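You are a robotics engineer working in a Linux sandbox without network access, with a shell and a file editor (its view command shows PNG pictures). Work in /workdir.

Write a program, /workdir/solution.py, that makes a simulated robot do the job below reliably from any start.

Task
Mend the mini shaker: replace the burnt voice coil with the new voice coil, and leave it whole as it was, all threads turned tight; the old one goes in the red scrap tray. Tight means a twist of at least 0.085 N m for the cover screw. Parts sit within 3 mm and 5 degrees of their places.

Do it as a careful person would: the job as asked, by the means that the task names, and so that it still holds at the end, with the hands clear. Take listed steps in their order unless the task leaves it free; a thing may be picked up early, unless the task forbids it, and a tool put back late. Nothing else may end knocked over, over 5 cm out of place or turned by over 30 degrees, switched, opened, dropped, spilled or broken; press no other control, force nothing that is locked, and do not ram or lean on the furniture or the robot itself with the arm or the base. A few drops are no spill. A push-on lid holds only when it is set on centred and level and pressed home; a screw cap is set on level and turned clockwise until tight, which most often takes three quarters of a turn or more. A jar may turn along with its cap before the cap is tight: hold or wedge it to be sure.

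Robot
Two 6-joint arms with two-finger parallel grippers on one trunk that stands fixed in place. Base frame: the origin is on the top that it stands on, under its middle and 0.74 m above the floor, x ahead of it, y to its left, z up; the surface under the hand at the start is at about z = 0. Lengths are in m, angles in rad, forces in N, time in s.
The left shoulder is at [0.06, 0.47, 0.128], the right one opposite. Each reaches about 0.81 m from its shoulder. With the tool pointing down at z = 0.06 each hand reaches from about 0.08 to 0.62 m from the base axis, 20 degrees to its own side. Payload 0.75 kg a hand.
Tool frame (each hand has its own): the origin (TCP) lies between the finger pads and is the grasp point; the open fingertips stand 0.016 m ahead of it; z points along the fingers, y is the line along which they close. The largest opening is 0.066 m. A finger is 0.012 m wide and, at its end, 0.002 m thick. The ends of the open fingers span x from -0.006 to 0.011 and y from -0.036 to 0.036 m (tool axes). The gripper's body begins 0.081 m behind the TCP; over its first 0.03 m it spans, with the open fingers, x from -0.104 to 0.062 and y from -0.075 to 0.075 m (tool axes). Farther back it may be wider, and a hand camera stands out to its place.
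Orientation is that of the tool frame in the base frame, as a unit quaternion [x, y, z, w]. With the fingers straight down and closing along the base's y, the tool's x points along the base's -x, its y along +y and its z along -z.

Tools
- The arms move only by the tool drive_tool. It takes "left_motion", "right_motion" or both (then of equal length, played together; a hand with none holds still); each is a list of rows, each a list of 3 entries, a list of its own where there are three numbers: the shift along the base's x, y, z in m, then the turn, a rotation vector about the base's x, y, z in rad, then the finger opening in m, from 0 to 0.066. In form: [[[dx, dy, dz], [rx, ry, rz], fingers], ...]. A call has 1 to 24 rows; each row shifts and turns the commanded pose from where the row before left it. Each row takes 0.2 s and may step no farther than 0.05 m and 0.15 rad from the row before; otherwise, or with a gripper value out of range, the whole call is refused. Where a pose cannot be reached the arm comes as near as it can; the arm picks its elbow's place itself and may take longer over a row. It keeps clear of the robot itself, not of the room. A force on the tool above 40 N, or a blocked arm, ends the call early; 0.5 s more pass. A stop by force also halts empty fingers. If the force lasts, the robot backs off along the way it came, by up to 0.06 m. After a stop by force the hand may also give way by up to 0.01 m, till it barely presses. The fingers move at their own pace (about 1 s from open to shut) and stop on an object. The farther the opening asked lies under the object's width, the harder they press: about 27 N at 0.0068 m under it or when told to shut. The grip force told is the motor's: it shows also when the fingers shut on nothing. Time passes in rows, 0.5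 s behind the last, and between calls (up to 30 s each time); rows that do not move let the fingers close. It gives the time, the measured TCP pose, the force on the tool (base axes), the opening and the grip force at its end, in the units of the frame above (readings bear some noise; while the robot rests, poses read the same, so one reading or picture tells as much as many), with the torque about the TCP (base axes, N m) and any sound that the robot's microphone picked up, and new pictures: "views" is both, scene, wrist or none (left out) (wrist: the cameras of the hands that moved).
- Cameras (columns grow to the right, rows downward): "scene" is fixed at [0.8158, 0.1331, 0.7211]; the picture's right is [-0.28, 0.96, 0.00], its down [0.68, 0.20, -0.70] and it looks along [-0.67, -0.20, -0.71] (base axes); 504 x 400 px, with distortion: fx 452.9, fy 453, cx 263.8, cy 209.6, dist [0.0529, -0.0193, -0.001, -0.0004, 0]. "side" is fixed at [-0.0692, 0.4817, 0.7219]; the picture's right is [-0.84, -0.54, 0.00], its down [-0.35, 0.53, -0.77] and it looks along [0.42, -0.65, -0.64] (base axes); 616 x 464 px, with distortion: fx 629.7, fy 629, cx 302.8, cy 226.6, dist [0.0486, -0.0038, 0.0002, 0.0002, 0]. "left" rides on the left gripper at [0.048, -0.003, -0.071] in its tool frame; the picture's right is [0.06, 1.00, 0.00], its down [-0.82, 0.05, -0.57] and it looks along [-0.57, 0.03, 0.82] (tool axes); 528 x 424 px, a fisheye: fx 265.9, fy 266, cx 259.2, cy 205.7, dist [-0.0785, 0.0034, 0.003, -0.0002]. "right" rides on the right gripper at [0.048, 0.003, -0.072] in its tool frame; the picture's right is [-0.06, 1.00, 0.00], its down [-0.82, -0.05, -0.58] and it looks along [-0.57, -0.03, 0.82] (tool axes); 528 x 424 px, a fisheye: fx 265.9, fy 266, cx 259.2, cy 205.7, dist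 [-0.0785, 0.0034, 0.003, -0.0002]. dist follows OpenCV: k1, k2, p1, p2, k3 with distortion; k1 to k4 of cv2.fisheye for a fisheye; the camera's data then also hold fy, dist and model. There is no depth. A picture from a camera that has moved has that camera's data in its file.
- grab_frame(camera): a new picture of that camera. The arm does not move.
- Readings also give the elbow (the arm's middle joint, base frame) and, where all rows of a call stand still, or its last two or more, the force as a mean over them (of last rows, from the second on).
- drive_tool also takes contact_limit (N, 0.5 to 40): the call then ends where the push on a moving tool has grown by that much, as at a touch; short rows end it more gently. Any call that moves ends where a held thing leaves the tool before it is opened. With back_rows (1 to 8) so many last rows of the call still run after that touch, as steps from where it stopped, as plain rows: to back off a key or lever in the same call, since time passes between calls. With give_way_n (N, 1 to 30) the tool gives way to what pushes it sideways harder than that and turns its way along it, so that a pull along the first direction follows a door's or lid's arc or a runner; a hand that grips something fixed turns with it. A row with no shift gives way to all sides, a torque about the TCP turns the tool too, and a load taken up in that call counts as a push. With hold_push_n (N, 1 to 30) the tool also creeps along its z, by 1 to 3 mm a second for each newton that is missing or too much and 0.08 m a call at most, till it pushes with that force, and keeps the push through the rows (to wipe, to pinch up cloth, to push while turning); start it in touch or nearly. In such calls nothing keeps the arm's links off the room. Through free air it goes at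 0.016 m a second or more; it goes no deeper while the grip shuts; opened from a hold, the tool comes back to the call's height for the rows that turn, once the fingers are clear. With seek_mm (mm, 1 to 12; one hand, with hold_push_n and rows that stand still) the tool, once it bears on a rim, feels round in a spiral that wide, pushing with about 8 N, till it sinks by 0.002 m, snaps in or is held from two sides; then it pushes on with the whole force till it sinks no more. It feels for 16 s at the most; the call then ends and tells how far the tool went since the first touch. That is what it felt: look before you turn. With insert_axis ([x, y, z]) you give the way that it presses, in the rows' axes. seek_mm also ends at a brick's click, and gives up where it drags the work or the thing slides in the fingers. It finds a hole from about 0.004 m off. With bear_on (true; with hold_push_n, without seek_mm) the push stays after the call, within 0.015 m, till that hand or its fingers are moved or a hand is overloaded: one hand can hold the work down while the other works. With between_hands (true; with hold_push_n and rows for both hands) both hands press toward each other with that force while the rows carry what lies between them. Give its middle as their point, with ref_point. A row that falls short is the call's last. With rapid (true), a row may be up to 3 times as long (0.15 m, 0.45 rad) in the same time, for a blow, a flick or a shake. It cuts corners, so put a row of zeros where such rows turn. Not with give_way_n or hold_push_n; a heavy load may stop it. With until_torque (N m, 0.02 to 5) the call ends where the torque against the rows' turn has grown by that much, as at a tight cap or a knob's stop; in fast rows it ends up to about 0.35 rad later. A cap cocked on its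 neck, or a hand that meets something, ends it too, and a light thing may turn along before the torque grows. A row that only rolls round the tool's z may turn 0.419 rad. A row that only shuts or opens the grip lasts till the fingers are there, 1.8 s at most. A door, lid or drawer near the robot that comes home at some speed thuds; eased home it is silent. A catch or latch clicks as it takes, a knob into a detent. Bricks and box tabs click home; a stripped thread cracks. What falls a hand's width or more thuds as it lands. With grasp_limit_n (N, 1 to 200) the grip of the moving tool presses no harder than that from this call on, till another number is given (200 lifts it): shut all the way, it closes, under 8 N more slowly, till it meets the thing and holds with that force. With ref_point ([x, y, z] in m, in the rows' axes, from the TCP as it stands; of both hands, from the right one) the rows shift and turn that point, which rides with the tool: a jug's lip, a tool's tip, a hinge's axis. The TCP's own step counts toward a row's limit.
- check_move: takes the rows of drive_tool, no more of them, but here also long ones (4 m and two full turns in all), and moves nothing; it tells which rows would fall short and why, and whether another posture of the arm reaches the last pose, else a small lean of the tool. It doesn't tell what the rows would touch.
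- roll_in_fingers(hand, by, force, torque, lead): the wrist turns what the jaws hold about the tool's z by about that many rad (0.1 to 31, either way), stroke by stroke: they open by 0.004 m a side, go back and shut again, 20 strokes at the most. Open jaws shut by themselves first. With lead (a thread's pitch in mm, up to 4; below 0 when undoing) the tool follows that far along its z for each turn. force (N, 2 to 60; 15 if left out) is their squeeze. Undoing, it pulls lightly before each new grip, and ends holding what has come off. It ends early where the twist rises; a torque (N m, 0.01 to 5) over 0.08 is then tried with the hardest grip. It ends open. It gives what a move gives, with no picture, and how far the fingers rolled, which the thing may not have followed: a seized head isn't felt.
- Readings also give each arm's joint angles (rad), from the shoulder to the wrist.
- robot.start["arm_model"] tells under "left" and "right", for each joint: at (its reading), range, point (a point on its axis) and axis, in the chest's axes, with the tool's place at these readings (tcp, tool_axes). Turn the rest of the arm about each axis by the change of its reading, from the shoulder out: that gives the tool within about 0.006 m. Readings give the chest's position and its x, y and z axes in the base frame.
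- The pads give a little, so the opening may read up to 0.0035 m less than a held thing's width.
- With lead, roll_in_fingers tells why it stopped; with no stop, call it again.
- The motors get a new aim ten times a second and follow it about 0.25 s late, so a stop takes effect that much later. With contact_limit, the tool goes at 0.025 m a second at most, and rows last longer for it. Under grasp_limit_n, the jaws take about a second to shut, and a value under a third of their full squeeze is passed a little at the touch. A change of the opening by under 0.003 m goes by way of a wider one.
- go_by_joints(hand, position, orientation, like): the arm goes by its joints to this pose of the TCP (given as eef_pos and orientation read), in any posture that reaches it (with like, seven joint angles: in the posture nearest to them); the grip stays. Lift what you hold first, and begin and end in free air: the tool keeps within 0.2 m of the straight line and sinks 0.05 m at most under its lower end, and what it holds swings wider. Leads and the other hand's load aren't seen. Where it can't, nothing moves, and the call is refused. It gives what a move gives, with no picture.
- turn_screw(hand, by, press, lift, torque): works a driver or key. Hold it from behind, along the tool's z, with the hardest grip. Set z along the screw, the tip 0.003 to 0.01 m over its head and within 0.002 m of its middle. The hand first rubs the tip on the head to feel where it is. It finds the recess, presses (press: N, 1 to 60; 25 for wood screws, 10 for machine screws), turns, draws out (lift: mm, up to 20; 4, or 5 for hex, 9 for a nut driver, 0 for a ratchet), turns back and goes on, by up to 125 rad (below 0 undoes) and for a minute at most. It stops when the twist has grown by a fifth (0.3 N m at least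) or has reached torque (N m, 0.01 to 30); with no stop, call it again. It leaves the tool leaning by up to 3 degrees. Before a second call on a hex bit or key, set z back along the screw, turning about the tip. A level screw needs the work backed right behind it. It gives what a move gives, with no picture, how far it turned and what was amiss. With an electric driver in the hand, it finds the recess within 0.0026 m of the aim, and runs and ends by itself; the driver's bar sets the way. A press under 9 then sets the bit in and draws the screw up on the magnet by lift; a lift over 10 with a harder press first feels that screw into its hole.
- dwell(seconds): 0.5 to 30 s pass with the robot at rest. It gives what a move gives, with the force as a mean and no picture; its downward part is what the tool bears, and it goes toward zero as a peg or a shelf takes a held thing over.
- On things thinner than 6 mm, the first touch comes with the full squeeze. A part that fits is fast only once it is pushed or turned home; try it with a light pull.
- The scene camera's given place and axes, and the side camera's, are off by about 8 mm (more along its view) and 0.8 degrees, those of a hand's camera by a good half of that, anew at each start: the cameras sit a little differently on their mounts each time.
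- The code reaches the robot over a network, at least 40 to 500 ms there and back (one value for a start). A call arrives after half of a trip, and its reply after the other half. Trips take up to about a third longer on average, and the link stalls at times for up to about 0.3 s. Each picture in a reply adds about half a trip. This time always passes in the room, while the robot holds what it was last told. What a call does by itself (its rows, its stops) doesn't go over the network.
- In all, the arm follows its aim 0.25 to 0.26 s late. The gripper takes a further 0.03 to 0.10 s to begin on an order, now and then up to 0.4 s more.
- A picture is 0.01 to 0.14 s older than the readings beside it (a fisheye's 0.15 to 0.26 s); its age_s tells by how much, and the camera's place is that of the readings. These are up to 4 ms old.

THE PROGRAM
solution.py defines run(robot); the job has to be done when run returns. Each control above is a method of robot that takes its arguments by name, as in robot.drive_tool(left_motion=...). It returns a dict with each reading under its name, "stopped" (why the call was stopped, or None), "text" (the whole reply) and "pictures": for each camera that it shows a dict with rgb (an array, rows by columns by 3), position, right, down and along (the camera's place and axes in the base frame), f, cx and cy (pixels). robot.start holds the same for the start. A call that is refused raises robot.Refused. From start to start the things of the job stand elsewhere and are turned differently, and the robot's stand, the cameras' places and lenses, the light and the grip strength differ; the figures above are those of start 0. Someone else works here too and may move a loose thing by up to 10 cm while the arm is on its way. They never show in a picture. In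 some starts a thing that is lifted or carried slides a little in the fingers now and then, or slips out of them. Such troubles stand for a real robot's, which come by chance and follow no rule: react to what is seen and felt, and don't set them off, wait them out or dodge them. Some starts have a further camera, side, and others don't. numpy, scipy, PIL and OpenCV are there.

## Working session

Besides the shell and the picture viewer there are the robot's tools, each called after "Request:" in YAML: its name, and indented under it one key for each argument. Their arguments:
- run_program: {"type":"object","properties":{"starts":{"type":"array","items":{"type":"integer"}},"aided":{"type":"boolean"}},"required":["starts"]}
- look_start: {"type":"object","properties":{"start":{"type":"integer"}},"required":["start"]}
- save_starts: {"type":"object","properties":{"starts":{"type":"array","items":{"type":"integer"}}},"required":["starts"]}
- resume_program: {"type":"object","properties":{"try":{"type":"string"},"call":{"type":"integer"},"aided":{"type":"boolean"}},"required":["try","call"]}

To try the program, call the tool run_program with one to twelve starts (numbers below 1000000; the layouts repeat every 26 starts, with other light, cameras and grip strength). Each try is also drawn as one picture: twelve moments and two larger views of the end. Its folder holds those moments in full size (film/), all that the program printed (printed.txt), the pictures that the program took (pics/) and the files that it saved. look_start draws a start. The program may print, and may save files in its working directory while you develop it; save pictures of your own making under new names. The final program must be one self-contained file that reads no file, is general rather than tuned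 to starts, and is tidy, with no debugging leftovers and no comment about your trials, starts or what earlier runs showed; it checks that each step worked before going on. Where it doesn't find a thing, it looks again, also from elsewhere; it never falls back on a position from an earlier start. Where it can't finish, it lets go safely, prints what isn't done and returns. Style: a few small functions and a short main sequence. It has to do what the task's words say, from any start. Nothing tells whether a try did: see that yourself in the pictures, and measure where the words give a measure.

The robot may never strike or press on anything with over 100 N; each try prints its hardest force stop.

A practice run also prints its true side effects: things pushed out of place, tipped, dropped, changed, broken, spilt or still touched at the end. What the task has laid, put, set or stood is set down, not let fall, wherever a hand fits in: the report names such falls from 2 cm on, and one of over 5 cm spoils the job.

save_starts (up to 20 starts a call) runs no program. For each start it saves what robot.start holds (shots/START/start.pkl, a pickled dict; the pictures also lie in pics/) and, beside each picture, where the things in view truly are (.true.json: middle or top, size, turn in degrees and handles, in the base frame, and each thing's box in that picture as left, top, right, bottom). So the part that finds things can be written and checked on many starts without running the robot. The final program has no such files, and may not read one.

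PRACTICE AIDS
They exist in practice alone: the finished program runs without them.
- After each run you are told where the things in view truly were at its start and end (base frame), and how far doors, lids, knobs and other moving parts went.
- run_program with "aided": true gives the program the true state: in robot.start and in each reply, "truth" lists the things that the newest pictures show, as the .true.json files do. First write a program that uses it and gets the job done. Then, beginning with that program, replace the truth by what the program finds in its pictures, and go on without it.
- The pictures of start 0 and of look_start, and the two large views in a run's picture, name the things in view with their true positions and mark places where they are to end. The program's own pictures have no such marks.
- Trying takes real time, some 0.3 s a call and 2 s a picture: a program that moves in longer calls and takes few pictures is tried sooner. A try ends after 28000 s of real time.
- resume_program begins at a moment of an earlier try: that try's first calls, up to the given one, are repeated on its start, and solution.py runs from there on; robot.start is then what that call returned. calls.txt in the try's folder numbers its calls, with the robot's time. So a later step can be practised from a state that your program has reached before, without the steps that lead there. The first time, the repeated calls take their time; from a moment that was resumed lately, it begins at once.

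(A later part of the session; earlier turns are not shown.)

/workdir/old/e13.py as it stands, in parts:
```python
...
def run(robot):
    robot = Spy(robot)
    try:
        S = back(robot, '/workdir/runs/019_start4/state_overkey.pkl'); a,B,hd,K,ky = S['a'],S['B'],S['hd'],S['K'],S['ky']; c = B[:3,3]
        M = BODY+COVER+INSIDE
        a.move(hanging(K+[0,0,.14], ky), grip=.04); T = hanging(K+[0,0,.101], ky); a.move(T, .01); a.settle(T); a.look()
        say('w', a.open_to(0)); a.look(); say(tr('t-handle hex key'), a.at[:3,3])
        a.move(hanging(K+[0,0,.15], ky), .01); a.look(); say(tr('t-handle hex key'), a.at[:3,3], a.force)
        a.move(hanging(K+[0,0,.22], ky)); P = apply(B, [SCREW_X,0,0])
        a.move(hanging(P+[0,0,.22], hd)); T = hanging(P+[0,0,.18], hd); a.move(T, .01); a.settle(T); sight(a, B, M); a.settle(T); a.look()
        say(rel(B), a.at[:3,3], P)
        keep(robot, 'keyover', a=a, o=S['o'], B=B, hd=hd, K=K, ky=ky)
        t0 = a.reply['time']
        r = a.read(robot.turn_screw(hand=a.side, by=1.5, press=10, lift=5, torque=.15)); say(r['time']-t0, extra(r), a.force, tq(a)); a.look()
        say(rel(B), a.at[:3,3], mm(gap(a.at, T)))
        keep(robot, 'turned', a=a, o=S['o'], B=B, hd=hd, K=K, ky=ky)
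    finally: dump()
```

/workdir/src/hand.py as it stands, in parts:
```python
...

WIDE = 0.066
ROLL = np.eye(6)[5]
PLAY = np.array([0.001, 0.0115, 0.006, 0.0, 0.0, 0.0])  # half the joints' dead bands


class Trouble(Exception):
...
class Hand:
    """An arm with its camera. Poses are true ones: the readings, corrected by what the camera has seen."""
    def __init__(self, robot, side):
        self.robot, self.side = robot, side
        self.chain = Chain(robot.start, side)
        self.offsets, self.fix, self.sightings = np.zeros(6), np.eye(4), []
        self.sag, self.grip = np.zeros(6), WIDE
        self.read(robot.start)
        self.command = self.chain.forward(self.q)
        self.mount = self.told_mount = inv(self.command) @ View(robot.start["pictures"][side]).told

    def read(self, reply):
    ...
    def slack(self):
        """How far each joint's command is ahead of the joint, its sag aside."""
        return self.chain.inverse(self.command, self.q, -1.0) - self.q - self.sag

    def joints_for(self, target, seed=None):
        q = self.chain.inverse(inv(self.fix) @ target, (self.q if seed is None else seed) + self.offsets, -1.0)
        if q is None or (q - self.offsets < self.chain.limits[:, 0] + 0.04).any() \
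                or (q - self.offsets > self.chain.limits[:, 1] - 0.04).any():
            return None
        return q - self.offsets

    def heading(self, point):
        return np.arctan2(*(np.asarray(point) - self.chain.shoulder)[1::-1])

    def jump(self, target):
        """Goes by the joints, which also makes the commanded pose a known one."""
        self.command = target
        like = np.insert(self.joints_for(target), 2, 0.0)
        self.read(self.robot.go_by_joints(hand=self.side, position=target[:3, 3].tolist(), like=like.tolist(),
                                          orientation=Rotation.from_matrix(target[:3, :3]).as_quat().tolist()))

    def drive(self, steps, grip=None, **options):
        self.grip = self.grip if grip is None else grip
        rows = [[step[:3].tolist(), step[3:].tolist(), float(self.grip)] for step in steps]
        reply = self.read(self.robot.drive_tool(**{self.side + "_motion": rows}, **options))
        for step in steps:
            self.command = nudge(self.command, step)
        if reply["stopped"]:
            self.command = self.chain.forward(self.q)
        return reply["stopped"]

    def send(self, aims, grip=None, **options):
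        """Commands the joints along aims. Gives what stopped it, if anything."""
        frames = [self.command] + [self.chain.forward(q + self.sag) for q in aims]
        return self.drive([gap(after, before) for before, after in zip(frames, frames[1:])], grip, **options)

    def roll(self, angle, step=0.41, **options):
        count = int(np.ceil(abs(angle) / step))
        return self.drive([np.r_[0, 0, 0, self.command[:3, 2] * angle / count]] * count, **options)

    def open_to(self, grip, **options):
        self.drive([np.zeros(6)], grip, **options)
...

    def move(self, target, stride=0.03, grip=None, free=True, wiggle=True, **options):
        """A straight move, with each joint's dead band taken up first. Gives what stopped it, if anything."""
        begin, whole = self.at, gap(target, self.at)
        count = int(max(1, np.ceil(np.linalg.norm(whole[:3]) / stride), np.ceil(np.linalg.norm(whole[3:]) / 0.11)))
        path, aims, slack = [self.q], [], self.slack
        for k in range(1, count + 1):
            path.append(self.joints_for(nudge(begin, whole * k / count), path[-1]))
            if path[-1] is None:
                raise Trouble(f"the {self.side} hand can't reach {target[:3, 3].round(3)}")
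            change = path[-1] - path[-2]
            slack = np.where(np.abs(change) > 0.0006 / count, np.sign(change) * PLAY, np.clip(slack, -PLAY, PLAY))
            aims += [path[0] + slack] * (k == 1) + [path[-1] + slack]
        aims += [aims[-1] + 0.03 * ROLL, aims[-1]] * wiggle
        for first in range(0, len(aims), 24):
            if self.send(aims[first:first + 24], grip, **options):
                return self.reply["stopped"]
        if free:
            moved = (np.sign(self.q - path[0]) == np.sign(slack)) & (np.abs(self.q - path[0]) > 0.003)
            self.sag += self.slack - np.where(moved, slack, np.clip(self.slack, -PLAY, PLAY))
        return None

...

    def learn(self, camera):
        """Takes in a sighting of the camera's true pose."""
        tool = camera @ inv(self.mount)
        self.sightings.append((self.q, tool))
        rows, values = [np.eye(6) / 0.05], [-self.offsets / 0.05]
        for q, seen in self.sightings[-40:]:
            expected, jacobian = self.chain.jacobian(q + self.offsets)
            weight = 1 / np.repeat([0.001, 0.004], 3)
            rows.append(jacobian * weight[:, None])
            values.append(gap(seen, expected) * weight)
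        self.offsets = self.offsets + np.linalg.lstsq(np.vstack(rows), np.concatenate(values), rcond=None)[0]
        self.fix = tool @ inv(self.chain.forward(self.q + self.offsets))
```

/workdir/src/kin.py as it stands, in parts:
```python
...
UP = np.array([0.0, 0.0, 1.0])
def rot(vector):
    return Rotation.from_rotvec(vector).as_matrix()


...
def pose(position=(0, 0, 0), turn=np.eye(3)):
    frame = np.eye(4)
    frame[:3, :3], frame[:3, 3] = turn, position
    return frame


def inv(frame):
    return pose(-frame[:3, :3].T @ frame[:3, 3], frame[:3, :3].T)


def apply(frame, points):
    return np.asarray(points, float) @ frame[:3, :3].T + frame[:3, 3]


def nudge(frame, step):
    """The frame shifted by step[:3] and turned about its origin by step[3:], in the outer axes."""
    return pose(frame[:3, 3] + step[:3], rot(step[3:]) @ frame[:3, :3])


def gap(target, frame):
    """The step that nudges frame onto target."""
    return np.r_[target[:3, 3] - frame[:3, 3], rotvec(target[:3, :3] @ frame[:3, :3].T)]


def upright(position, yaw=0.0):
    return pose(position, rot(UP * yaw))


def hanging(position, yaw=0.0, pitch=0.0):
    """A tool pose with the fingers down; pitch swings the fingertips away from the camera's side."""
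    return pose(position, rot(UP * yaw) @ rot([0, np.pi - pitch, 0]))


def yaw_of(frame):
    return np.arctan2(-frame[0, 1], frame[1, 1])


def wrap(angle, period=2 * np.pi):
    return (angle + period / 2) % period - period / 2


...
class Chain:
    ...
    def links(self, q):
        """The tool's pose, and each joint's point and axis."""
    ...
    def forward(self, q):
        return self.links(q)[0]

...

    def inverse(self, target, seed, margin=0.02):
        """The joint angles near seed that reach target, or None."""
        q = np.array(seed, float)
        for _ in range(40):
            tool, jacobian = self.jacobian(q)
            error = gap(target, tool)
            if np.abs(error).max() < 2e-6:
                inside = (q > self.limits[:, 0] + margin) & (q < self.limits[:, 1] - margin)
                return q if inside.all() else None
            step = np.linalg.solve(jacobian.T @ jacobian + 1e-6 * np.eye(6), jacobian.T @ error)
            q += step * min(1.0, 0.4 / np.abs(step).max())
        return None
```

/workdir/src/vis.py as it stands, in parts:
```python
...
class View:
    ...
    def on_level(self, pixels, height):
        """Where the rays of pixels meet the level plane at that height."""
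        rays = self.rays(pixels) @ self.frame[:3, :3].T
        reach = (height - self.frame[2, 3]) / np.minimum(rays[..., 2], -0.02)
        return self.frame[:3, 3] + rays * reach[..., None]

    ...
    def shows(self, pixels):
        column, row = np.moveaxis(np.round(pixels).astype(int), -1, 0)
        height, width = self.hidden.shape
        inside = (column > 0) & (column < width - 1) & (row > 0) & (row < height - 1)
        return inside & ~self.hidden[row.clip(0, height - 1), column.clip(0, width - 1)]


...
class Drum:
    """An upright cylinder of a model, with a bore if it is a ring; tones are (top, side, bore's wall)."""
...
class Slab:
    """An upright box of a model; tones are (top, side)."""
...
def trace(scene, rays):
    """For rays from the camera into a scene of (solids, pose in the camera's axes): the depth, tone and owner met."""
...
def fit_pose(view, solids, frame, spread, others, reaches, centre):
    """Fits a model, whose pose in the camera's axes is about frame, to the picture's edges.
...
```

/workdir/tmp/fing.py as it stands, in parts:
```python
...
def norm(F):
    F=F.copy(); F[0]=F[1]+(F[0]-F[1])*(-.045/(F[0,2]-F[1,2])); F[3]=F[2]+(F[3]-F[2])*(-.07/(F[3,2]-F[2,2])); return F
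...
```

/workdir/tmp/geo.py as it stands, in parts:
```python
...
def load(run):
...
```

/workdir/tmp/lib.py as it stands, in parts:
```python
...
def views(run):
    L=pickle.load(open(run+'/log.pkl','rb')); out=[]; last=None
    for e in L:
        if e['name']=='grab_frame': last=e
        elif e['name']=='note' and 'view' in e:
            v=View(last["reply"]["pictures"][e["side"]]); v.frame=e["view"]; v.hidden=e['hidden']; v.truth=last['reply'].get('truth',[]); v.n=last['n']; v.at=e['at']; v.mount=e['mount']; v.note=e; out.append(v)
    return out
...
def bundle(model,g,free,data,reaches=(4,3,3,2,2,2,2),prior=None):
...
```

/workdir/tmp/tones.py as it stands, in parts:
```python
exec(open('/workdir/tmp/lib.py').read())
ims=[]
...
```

View /workdir/tmp/m.png

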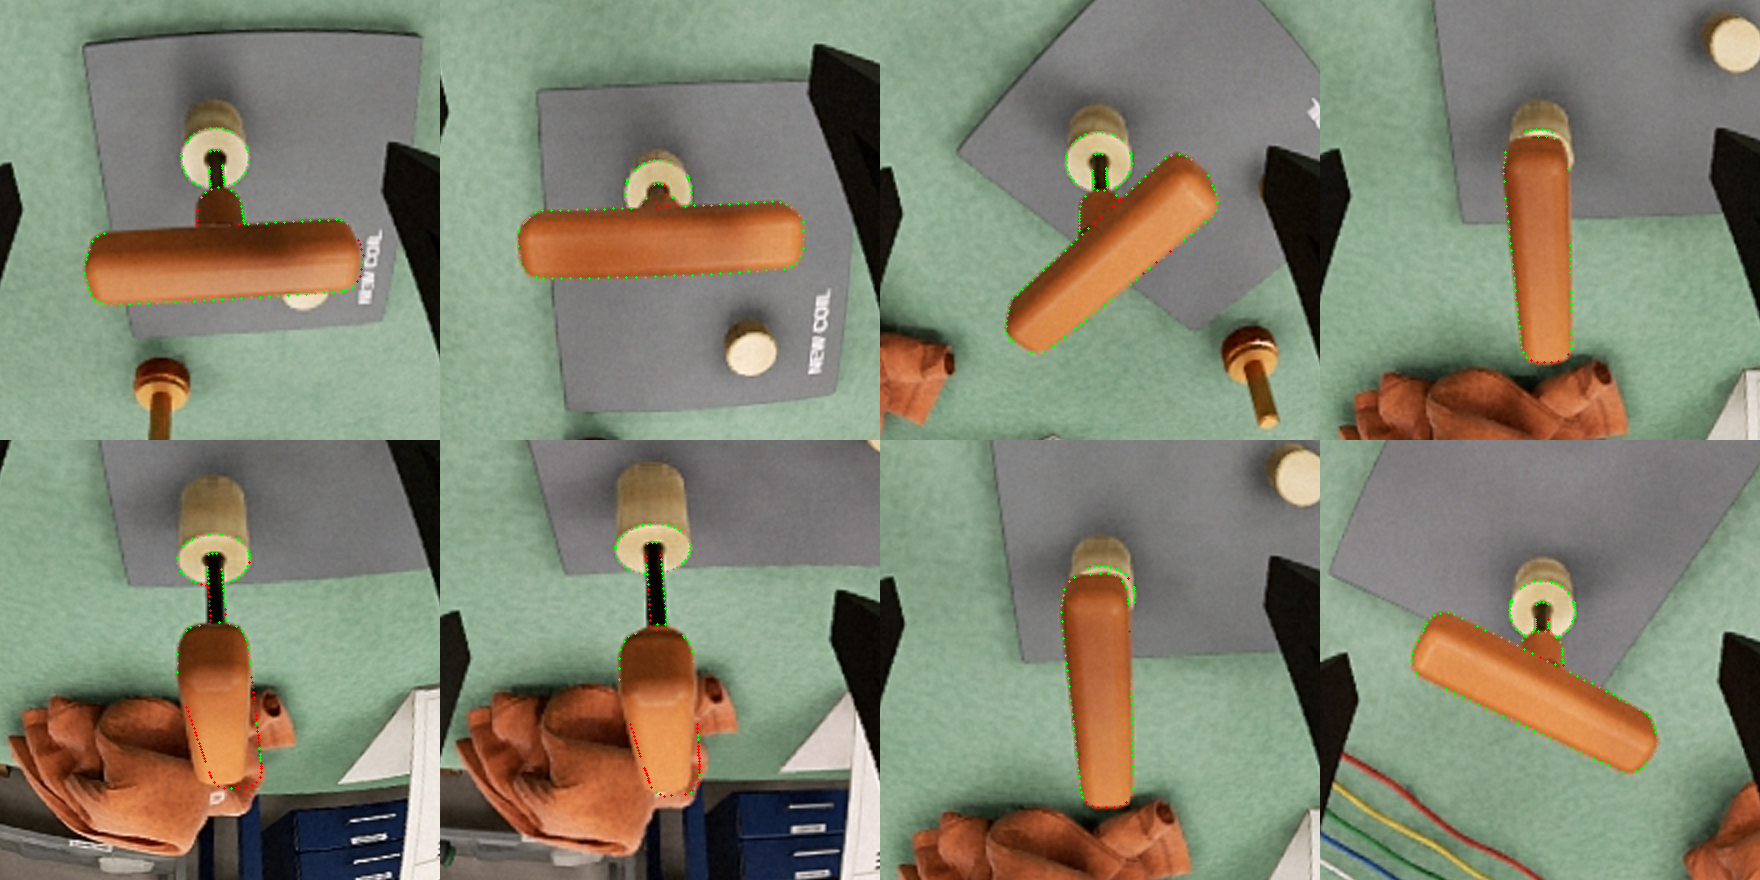

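```bash
cd /workdir && cat > tmp/fitkey.py <<'E'
exec(open('/workdir/tmp/lib.py').read())
V=views('/workdir/runs/019_start4')[-12:]; V=V[:8]+V[10:]
ORANGE=(.75,.38,.15); WOOD=(.88,.8,.58); DULL_WOOD=(.6,.5,.25); BOARD=(.48,.5,.5)
def model(g,kind=None):
    return [Bar(.110-g['hz'],(g['hx'],g['hy'],g['hz']),g['r'],ORANGE), Drum(0,0,g['cr'],g['cz'],.097,(ORANGE,(.5,.22,.07))), Drum(0,0,g['sr'],.008,.09,(VOID,VOID)),
      Drum(0,0,g['hr'],.008,g['ht'],(WOOD,DULL_WOOD,DULL_WOOD),g['hb']), Drum(0,0,.035,0,.008,(BOARD,BOARD))]
g=dict(hx=.036,hy=.008,hz=.009,r=.0056,cr=.0067,cz=.072,sr=.0027,hr=.012,ht=.04,hb=.0037)
K=upright([.376,-.424,0],np.radians(14)); data=[]
for v in V:
    T,sh=fit_pose(v,model(g),inv(v.frame)@K,np.repeat([.005,.03],3),[],(10,6,3,2),pose([0,0,.08])); data.append([v,T,0])
g=bundle(model,g,['hy','hz','r','cr','cz','sr','hr','hb'],data)
for v,T,_ in data:
    T,sh=fit_pose(v,model(g),T,np.repeat([.005,.03],3),[],(3,2),pose([0,0,.08])); print(round(sh,2),(gap(v.frame@T@pose([0,0,.1]),K@pose([0,0,.1]))*[1e3,1e3,1e3,57,57,57]).round(1))
E
python3 tmp/fitkey.py; cat tmp/tones.py; python3 - <<'E'
exec(open('/workdir/tmp/lib.py').read())
for r in ('013_start4','014_start4','015_start4','023_start0'):
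    try: V=views('/workdir/runs/'+r); print(r,len(V),[v.n for v in V])
    except Exception as e: print(r,e)
E
```

```text
mad 0.167 {'hy': 7.98, 'hz': 9.28, 'r': 5.57, 'cr': 7.15, 'cz': 73.77, 'sr': 3.09, 'hr': 11.74, 'hb': 4.71} [1.323]
sd {'hy': 0.01, 'hz': 0.04, 'r': 0.05, 'cr': 0.03, 'cz': 0.13, 'sr': 0.05, 'hr': 0.02, 'hb': 0.06}
1.0 [-3.6 -0.7  0.1  0.2  0.4  0.1]
1.0 [-3.3 -0.9 -0.4  0.4 -1.2 -0.1]
1.0 [-3.7 -1.  -0.2  0.6 -0.6 -0. ]
0.82 [-4.5 -0.1  0.5  0.6 -0.4 -0.1]
0.87 [-4.8 -0.4  0.9  0.5 -0.5 -0.1]
0.9 [-5.7  0.1 -0.4  0.1  0.2 -0.2]
0.83 [-4.3  0.   0.8 -0.  -0.2 -0. ]
0.76 [-3.3  0.1 -0.1 -0.6 -0.2 -0.1]
0.79 [-3.   0.1 -0.3  0.4  0.5 -0. ]
0.78 [-3.8 -1.   0.4 -0.2 -0.1  0.1]
exec(open('/workdir/tmp/lib.py').read())
ims=[]
def masks(v):
    rgb=cv2.blur(v.rgb,(3,3)); r=rgb/MAT; dev=r.max(2)/np.maximum(r.min(2),.01); b=r[...,1]
    mat=(dev<1.1)&(b>.45)|v.glare; fl=mat|((dev<1.3)&(b>.45)&(b<1))
    o=np.zeros(rgb.shape); o[fl]=(.4,.4,.4); o[mat]=(0,.6,0); o[white(rgb)]=1; o[dark(rgb)]=(.3,0,0)
    o[warm(.33,.9)(rgb)]=(0,.7,1); o[warm(-.3,.2)(rgb)]=(0,0,1); o[warm(.62,.95)(rgb)]=(0,1,1)
    return (o*255).astype(np.uint8)
for s in map(int,sys.argv[1:]):
    st=pickle.load(open(f'shots/{s}/start.pkl','rb')); v=View(st['pictures']['right'])
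    ims+=[(np.clip(v.rgb[:260,:,::-1],0,1)*255).astype(np.uint8),masks(v)[:260]]
sheet([cv2.resize(i,None,fx=.75,fy=.75,interpolation=cv2.INTER_AREA) for i in ims],4)
013_start4 20 [5, 6, 8, 18, 79, 89, 156, 160, 166, 173, 176, 178, 183, 186, 189, 192, 195, 198, 201, 204]
014_start4 28 [2, 5, 8, 10, 12, 15, 20, 24, 27, 30, 33, 35, 40, 43, 45, 47, 50, 55, 60, 63, 66, 69, 72, 75, 79, 82, 85, 88]
015_start4 40 [2, 9, 14, 23, 25, 28, 30, 32, 34, 36, 38, 40, 44, 46, 56, 61, 66, 68, 74, 76, 78, 80, 82, 84, 86, 90, 92, 99, 104, 109, 111, 120, 122, 124, 126, 128, 130, 132, 136, 138]
023_start0 27 [5, 6, 8, 12, 19, 21, 26, 36, 38, 42, 52, 54, 58, 68, 70, 74, 84, 86, 94, 103, 105, 109, 119, 121, 125, 134, 136]
```

```bash
cd /workdir && cat > src/models.py <<'E'


# ---------------------------------------------------------------- the things of the job

WHITE, PALE, BLACK, VOID = (.88, .88, .88), (.55, .62, .55), (.19, .18, .19), (.05, .05, .05)
SLATE, NAVY, STEEL, GREY = (.3, .36, .43), (.11, .16, .18), (.78, .76, .74), (.48, .5, .5)
BRASS, DULL_BRASS, COPPER, DULL_COPPER = (.8, .63, .23), (.47, .34, .08), (.86, .58, .24), (.42, .22, .05)
BURNT, SOOT, RED, DULL_RED = (.2, .15, .13), (.1, .08, .06), (.62, .2, .19), (.42, .1, .09)
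ORANGE, DULL_ORANGE, WOOD, DULL_WOOD = (.75, .38, .15), (.5, .22, .07), (.88, .8, .58), (.6, .52, .33)
SCREW_X, DOWEL_Y, HEAD_TOP, KEY_TIP, SIDES = 0.044, 0.041, 0.0805, 0.008, (1, -1)

# The shaker's parts are modelled where they sit in it: z from the bench up, x along the line of the screws.
BODY = [Slab(0, 0, 0.0601, 0.0601, 0, 0.0083, (BLACK, BLACK)),
        Drum(0, 0, 0.036, 0.008, 0.062, (SLATE, NAVY, VOID), 0.018),
        Drum(0, 0, 0.0362, 0.062, 0.067, (STEEL, NAVY, SOOT), 0.0307),
        Drum(0, 0, 0.0181, 0.008, 0.043, (VOID, VOID)), Drum(0, 0, 0.0108, 0.043, 0.058, (STEEL, VOID))]
BODY += [Drum(s * SCREW_X, 0, 0.0085, 0.008, 0.067, (SLATE, NAVY, VOID), 0.003) for s in SIDES]
BODY += [Drum(s * SCREW_X, 0, 0.0031, 0.008, 0.06, (VOID, VOID)) for s in SIDES]
BODY += [Drum(0, s * DOWEL_Y, 0.007, 0.047, 0.067, (SLATE, NAVY)) for s in SIDES]
COVER = [Drum(0, 0, 0.0361, 0.067, 0.075, (WHITE, PALE, PALE), 0.0113),
         Drum(0, 0, 0.018, 0.075, 0.091, (WHITE, WHITE, BLACK), 0.0113)]
COVER += [Drum(s * SCREW_X, 0, 0.00925, 0.067, 0.075, (WHITE, PALE)) for s in SIDES]
COVER += [Drum(0, s * DOWEL_Y, 0.0071, 0.067, 0.073, (WHITE, PALE)) for s in SIDES]
SCREW = [Drum(0, 0, 0.0048, 0.075, HEAD_TOP, (VOID, VOID)), Drum(0, 0, 0.003, 0.06, 0.075, (VOID, VOID))]
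RING = [Drum(0, 0, 0.0291, 0.062, 0.0668, (BRASS, DULL_BRASS, DULL_BRASS), 0.0239),
        Drum(0, 0, 0.0101, 0.062, 0.0823, (BRASS, DULL_BRASS, SOOT), 0.0067)]
RING += [Slab(0.017, 0, 0.0075, 0.003, 0.062, 0.0665, (BRASS, DULL_BRASS), k * np.pi / 3) for k in range(6)]
TRAY = [Slab(0, 0, 0.069, 0.054, 0, 0.004, (RED, DULL_RED))]
TRAY += [Slab(s * 0.0675, 0, 0.0025, 0.055, 0, 0.03, (RED, DULL_RED)) for s in SIDES]
TRAY += [Slab(0, s * 0.0525, 0.07, 0.0025, 0, 0.03, (RED, DULL_RED)) for s in SIDES]
KEY = [Bar(0.1008, (0.036, 0.008, 0.0092), 0.0056, ORANGE), Drum(0, 0, 0.0069, 0.073, 0.097, (ORANGE, DULL_ORANGE)),
       Drum(0, 0, 0.0027, KEY_TIP, 0.09, (VOID, VOID))]
HOLDER = [Drum(0, 0, 0.012, 0.008, 0.04, (WOOD, DULL_WOOD, DULL_WOOD), 0.004), Drum(0, 0, 0.035, 0, 0.008, (GREY, GREY))]


def coil_shape(light, dull):
    return [Drum(0, 0, 0.0162, 0.0455, 0.058, (light, dull)), Drum(0, 0, 0.0145, 0.058, 0.0625, (light, light)),
            Drum(0, 0, 0.0059, 0.0625, 0.103, (light, dull))]


def warm(least, most):
    """A test for the strong colours between two hues, where 0 is red and 1 is yellow."""
    def test(rgb):
        red, green, blue = np.moveaxis(rgb, -1, 0)
        hue = (green - blue) / np.maximum(red - blue, 1e-3)
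        return (hue > least) & (hue < most) & (red - blue > 0.25 * (red + blue + 0.1))
    return test


def dark(rgb):
    return rgb.max(-1) < 0.45


def white(rgb):
    return (rgb.min(-1) > 0.62) & (rgb[..., 1] < 1.07 * np.maximum(rgb[..., 0], rgb[..., 2]))


class Placed:
    """A frame that rides on its carrier: a hand, a thing, or (None) the bench."""

    def __init__(self, local=None, carrier=None):
        self.local, self.carrier = local, carrier

    @property
    def at(self):
        if self.local is None or self.carrier is None:
            return self.local
        return None if self.carrier.at is None else self.carrier.at @ self.local

    def set(self, frame, carrier=None):
        self.local, self.carrier = frame if carrier is None else inv(carrier.at) @ frame, carrier


class Thing(Placed):
    """foot and top are heights in its model; it looks the same after a turn by period (0: after any turn).

    The fingers take it at the height pinch, where it is width wide.
    """

    def __init__(self, name, solids, colour, foot, top, radius, period=0.0, pinch=None, width=None):
        super().__init__()
        self.name, self.solids, self.colour, self.period = name, solids, colour, period
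        self.foot, self.top, self.radius, self.pinch, self.width = foot, top, radius, pinch, width
        self.stances = [upright(-UP * foot, yaw) for yaw in np.arange(0, period - 0.01, np.pi / 12)] or [pose(-UP * foot)]

    def point(self, height=None):
        """The point of its axis at that height, or its middle."""
        return apply(self.at, UP * ((self.foot + self.top) / 2 if height is None else height))

    @property
    def tilt(self):
        return np.arccos(np.clip(self.at[2, 2], -1, 1))


def voice_coil(name, light, dull, colour):
    coil = Thing(name, coil_shape(light, dull), colour, 0.043, 0.103, 0.017, pinch=0.085, width=0.0107)
    lying = pose(UP * 0.0123, rot([0, 1.795, 0])) @ pose(-UP * 0.0735)
    coil.stances += [upright((0, 0, 0), yaw) @ lying for yaw in np.arange(24) * np.pi / 12]
    return coil


def guesses(view, solids, colour, stances, height):
    """Poses (in the base frame) in which the model would cover a patch of its colour, the best of each patch first."""
    mask = colour(cv2.blur(view.rgb, (3, 3))) & ~view.hidden
    labels, _ = ndimage.label(ndimage.binary_closing(mask, iterations=2))
    found = []
    for label, box in enumerate(ndimage.find_objects(labels), 1):
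        size = max(side.stop - side.start for side in box)
        if size < 10:
            continue
        rows, columns = np.mgrid[tuple(slice(side.start - size // 3, side.stop + size // 3, 1 + size // 30) for side in box)]
        pixels = np.c_[columns.ravel(), rows.ravel()]
        pixels = pixels[view.shows(pixels)]
        patch, rays = (mask & (labels == label))[pixels[:, 1], pixels[:, 0]], view.rays(pixels)
        if patch.sum() < 30:
            continue
        middle = view.on_level(pixels[patch].mean(0), height)
        if not (0.05 < middle[0] < 0.56 and abs(middle[1]) < 0.6):
            continue
        for stance in stances:
            frame, overlap = pose(middle * [1, 1, 0]) @ stance, 0.0
            for _ in range(3):
                drawn = colour(trace([(solids, inv(view.frame) @ frame)], rays)[1])
                if not 0.3 < drawn.sum() / patch.sum() < 3:
                    break
                overlap = (drawn & patch).sum() / (drawn | patch).sum()
                frame = pose(middle - view.on_level(pixels[drawn].mean(0), height)) @ frame
            found.append((overlap, frame))
    return [frame for overlap, frame in sorted(found, key=lambda entry: -entry[0]) if overlap > 0.5]
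E
python3 - <<'E'
s=open('/workdir/src/kin.py').read()
s=s.replace('''def upright(position''','''def raised(frame, height):
    return pose(UP * height) @ frame


def turned(frame, pivot, turn):
    """The frame turned about a point by a rotation vector."""
    return pose(pivot, rot(turn)) @ pose(-np.asarray(pivot)) @ frame


def upright(position''')
s=s.replace('''    def inverse(self, target, seed, margin=0.02):
        """The joint angles near seed that reach target, or None."""''','''    def inverse(self, target, seed):
        """The joint angles near seed that reach target, the joints' limits aside; or None."""''')
s=s.replace('''                inside = (q > self.limits[:, 0] + margin) & (q < self.limits[:, 1] - margin)
                return q if inside.all() else None
''','''                return q
''')
open('/workdir/src/kin.py','w').write(s)

s=open('/workdir/src/hand.py').read()
s=s.replace(', self.q, -1.0)',', self.q)')
a=s.index('    def joints_for'); b=s.index('    def jump')
s=s[:a]+'''    def heading(self, point):
        return np.arctan2(*(np.asarray(point) - self.chain.shoulder)[1::-1])

    def distance(self, point):
        return np.hypot(*(np.asarray(point) - self.chain.shoulder)[:2])

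    def joints_for(self, target, seed=None):
        """The joint readings at which the tool is truly at target, or None if it can't get there."""
        target = inv(self.fix) @ target
        if np.linalg.norm(apply(target, self.wrist) - self.chain.shoulder) > STRETCH:
            return None
        if seed is None:
            seed = np.array([self.heading(target[:3, 3]) * self.chain.axes[0, 2], 0.3, 1.1, 0.0, 1.6, 0.0])
        q = self.chain.inverse(target, seed + self.offsets)
        if q is None:
            return None
        q = wrap(q - self.offsets)
        return q if (q > self.chain.limits[:, 0] + 0.04).all() and (q < self.chain.limits[:, 1] - 0.04).all() else None

    def reaches(self, *targets):
        return all(self.joints_for(target) is not None for target in targets)

    def leaning(self, target, pivot=None, most=0.8):
        """Target, leant outward about pivot as little as the arm needs to get there; None if that is too much."""
        pivot = target[:3, 3] if pivot is None else pivot
        axis = rot(UP * self.heading(pivot)) @ [0, -1, 0]
        leant = (turned(target, pivot, axis * lean) for lean in np.arange(0, most, 0.025))
        return next((frame for frame in leant if self.reaches(raised(frame, 0.004), frame)), None)

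'''+s[b:]
a=s.index('    def move('); b=s.index('        aims += [aims[-1]')
s=s[:a]+'''    def move(self, target, stride=0.03, grip=None, free=True, wiggle=True, **options):
        """A straight move, with each joint's dead band taken up first. Gives what stopped it, if anything."""
        goal = None if target is None else self.joints_for(target)
        if goal is None:
            raise Trouble(f"a place is out of the {self.side} hand's reach")
        begin, roll = self.at, ROLL * (goal - self.q)
        whole = gap(self.fix @ self.chain.forward(goal - roll + self.offsets), begin)
        count = int(1 + max(np.linalg.norm(whole[:3]) / stride, (np.linalg.norm(whole[3:]) + abs(roll[5])) / 0.11))
        path, aims, slack = [self.q], [], self.slack
        for k in range(1, count + 1):
            q = self.joints_for(nudge(begin, whole * k / count), path[-1] - roll * (k - 1) / count)
            path.append(path[-1] + (goal - path[-1]) / (count + 1 - k) if q is None else q + roll * k / count)
            change = path[-1] - path[-2]
            slack = np.where(np.abs(change) > 0.0006 / count, np.sign(change) * PLAY, np.clip(slack, -PLAY, PLAY))
            aims += [path[0] + slack] * (k == 1) + [path[-1] + slack]
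'''+s[b:]
a=s.index('    def learn(')
s=s[:a]+'''    def calibrate(self, sightings, anchor):
        """Finds the joints' offsets from sightings (joint readings, pose in the tool frame) of one level thing.

        The hand's poses are then reckoned so that the thing is at anchor; gives where the arm itself has it.
        """
        middle = pose(UP * 0.06)
        spot = lambda values: upright([values[6], values[7], 0], values[8])

        def misfit(values):
            misses = [gap(self.chain.forward(q + values[:6]) @ seen @ middle, spot(values) @ middle) for q, seen in sightings]
            return np.r_[(misses / np.repeat([0.0007, 0.006], 3)).ravel(), values[:6] / 0.03]

        first = self.chain.forward(sightings[0][0]) @ sightings[0][1]
        values = least_squares(misfit, np.r_[self.offsets, first[:2, 3], yaw_of(first)], loss="soft_l1", x_scale=0.01).x
        self.offsets = values[:6]
        self.fix = np.eye(4) if anchor is None else anchor @ inv(spot(values))
        return self.fix @ spot(values)
'''
s=s.replace('''WIDE = 0.066
''','''WIDE = 0.066
STRETCH = 0.602  # the farthest that the wrist is taken from the shoulder
FINGER = np.array([[.03, .05, -.028], [.01718, .0212, -.0285], [.00853, .00033, .01647], [-.00131, -.00008, .01544],
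                   [-.02719, .00722, -.05456]])  # a shut finger's outline as the camera sees it, in the tool frame
''')
s=s.replace("self.offsets, self.fix, self.sightings = np.zeros(6), np.eye(4), []","self.offsets, self.fix = np.zeros(6), np.eye(4)\n        self.wrist = apply(inv(self.chain.tool), self.chain.points[4])")
open('/workdir/src/hand.py','w').write(s)
E
python3 - <<'E'
import pickle
for f in ('kin','vis','models','hand'): exec(open(f'/workdir/src/{f}.py').read())
np.set_printoptions(precision=4,suppress=True)
class R: start=pickle.load(open('/workdir/shots/0/start.pkl','rb'))
for side in ('right','left'):
    h=Hand(R,side); print(h.wrist,h.chain.axes[0],h.chain.limits.tolist())
    for e in (.03,.1,.2,.3,.4,.45,.5,.55,.6):
        T,P,A=h.chain.links(np.array([0,.5,e,0,1.5,0])); print(e,round(np.linalg.norm(P[4]-h.chain.shoulder),4),end='; ')
    print()
    import time; t=time.time()
    for yaw in (-2.9,-2,0,2,2.9):
        p=np.array([.3,0,.1]); print(h.joints_for(hanging(p,h.heading(p)+yaw,.2)))
    print(time.time()-t)
E
```

```text
[-0.0001 -0.     -0.1997] [0. 0. 1.] [[-3.05433, 3.05433], [-1.81514, 1.22173], [0.03491, 3.10669], [-3.05433, 3.05433], [-1.8326, 2.19911], [-3.05433, 3.05433]]
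0.03 0.6039; 0.1 0.6053; 0.2 0.606; 0.3 0.6052; 0.4 0.6028; 0.45 0.6011; 0.5 0.599; 0.55 0.5965; 0.6 0.5936; 
[ 1.1153  0.865   0.644  -0.0456  1.8267  2.9087]
[ 1.1646  0.7378  0.88   -0.1752  1.6187  2.0652]
[ 1.0986  0.4991  1.2972  0.0001  1.1461 -0.0008]
[ 1.0325  0.7378  0.8801  0.1753  1.6187 -2.0668]
[ 1.0818  0.865   0.644   0.0457  1.8267 -2.9103]
0.01317143440246582
[-0.0001 -0.     -0.1997] [ 0.  0. -1.] [[-3.05433, 3.05433], [-1.81514, 1.22173], [0.03491, 3.10669], [-3.05433, 3.05433], [-1.8326, 2.19911], [-3.05433, 3.05433]]
0.03 0.6038; 0.1 0.6052; 0.2 0.6059; 0.3 0.605; 0.4 0.6027; 0.45 0.601; 0.5 0.5989; 0.55 0.5964; 0.6 0.5935; 
[ 1.0816  0.8631  0.6478  0.0456  1.8248 -2.9103]
[ 1.0322  0.7364  0.8828  0.1752  1.6173 -2.067 ]
[ 1.0984  0.4982  1.299   0.      1.1452 -0.0007]
[ 1.1644  0.7366  0.8824 -0.1752  1.6175  2.0655]
[ 1.1151  0.8632  0.6476 -0.0456  1.8249  2.9088]
0.013622283935546875
```

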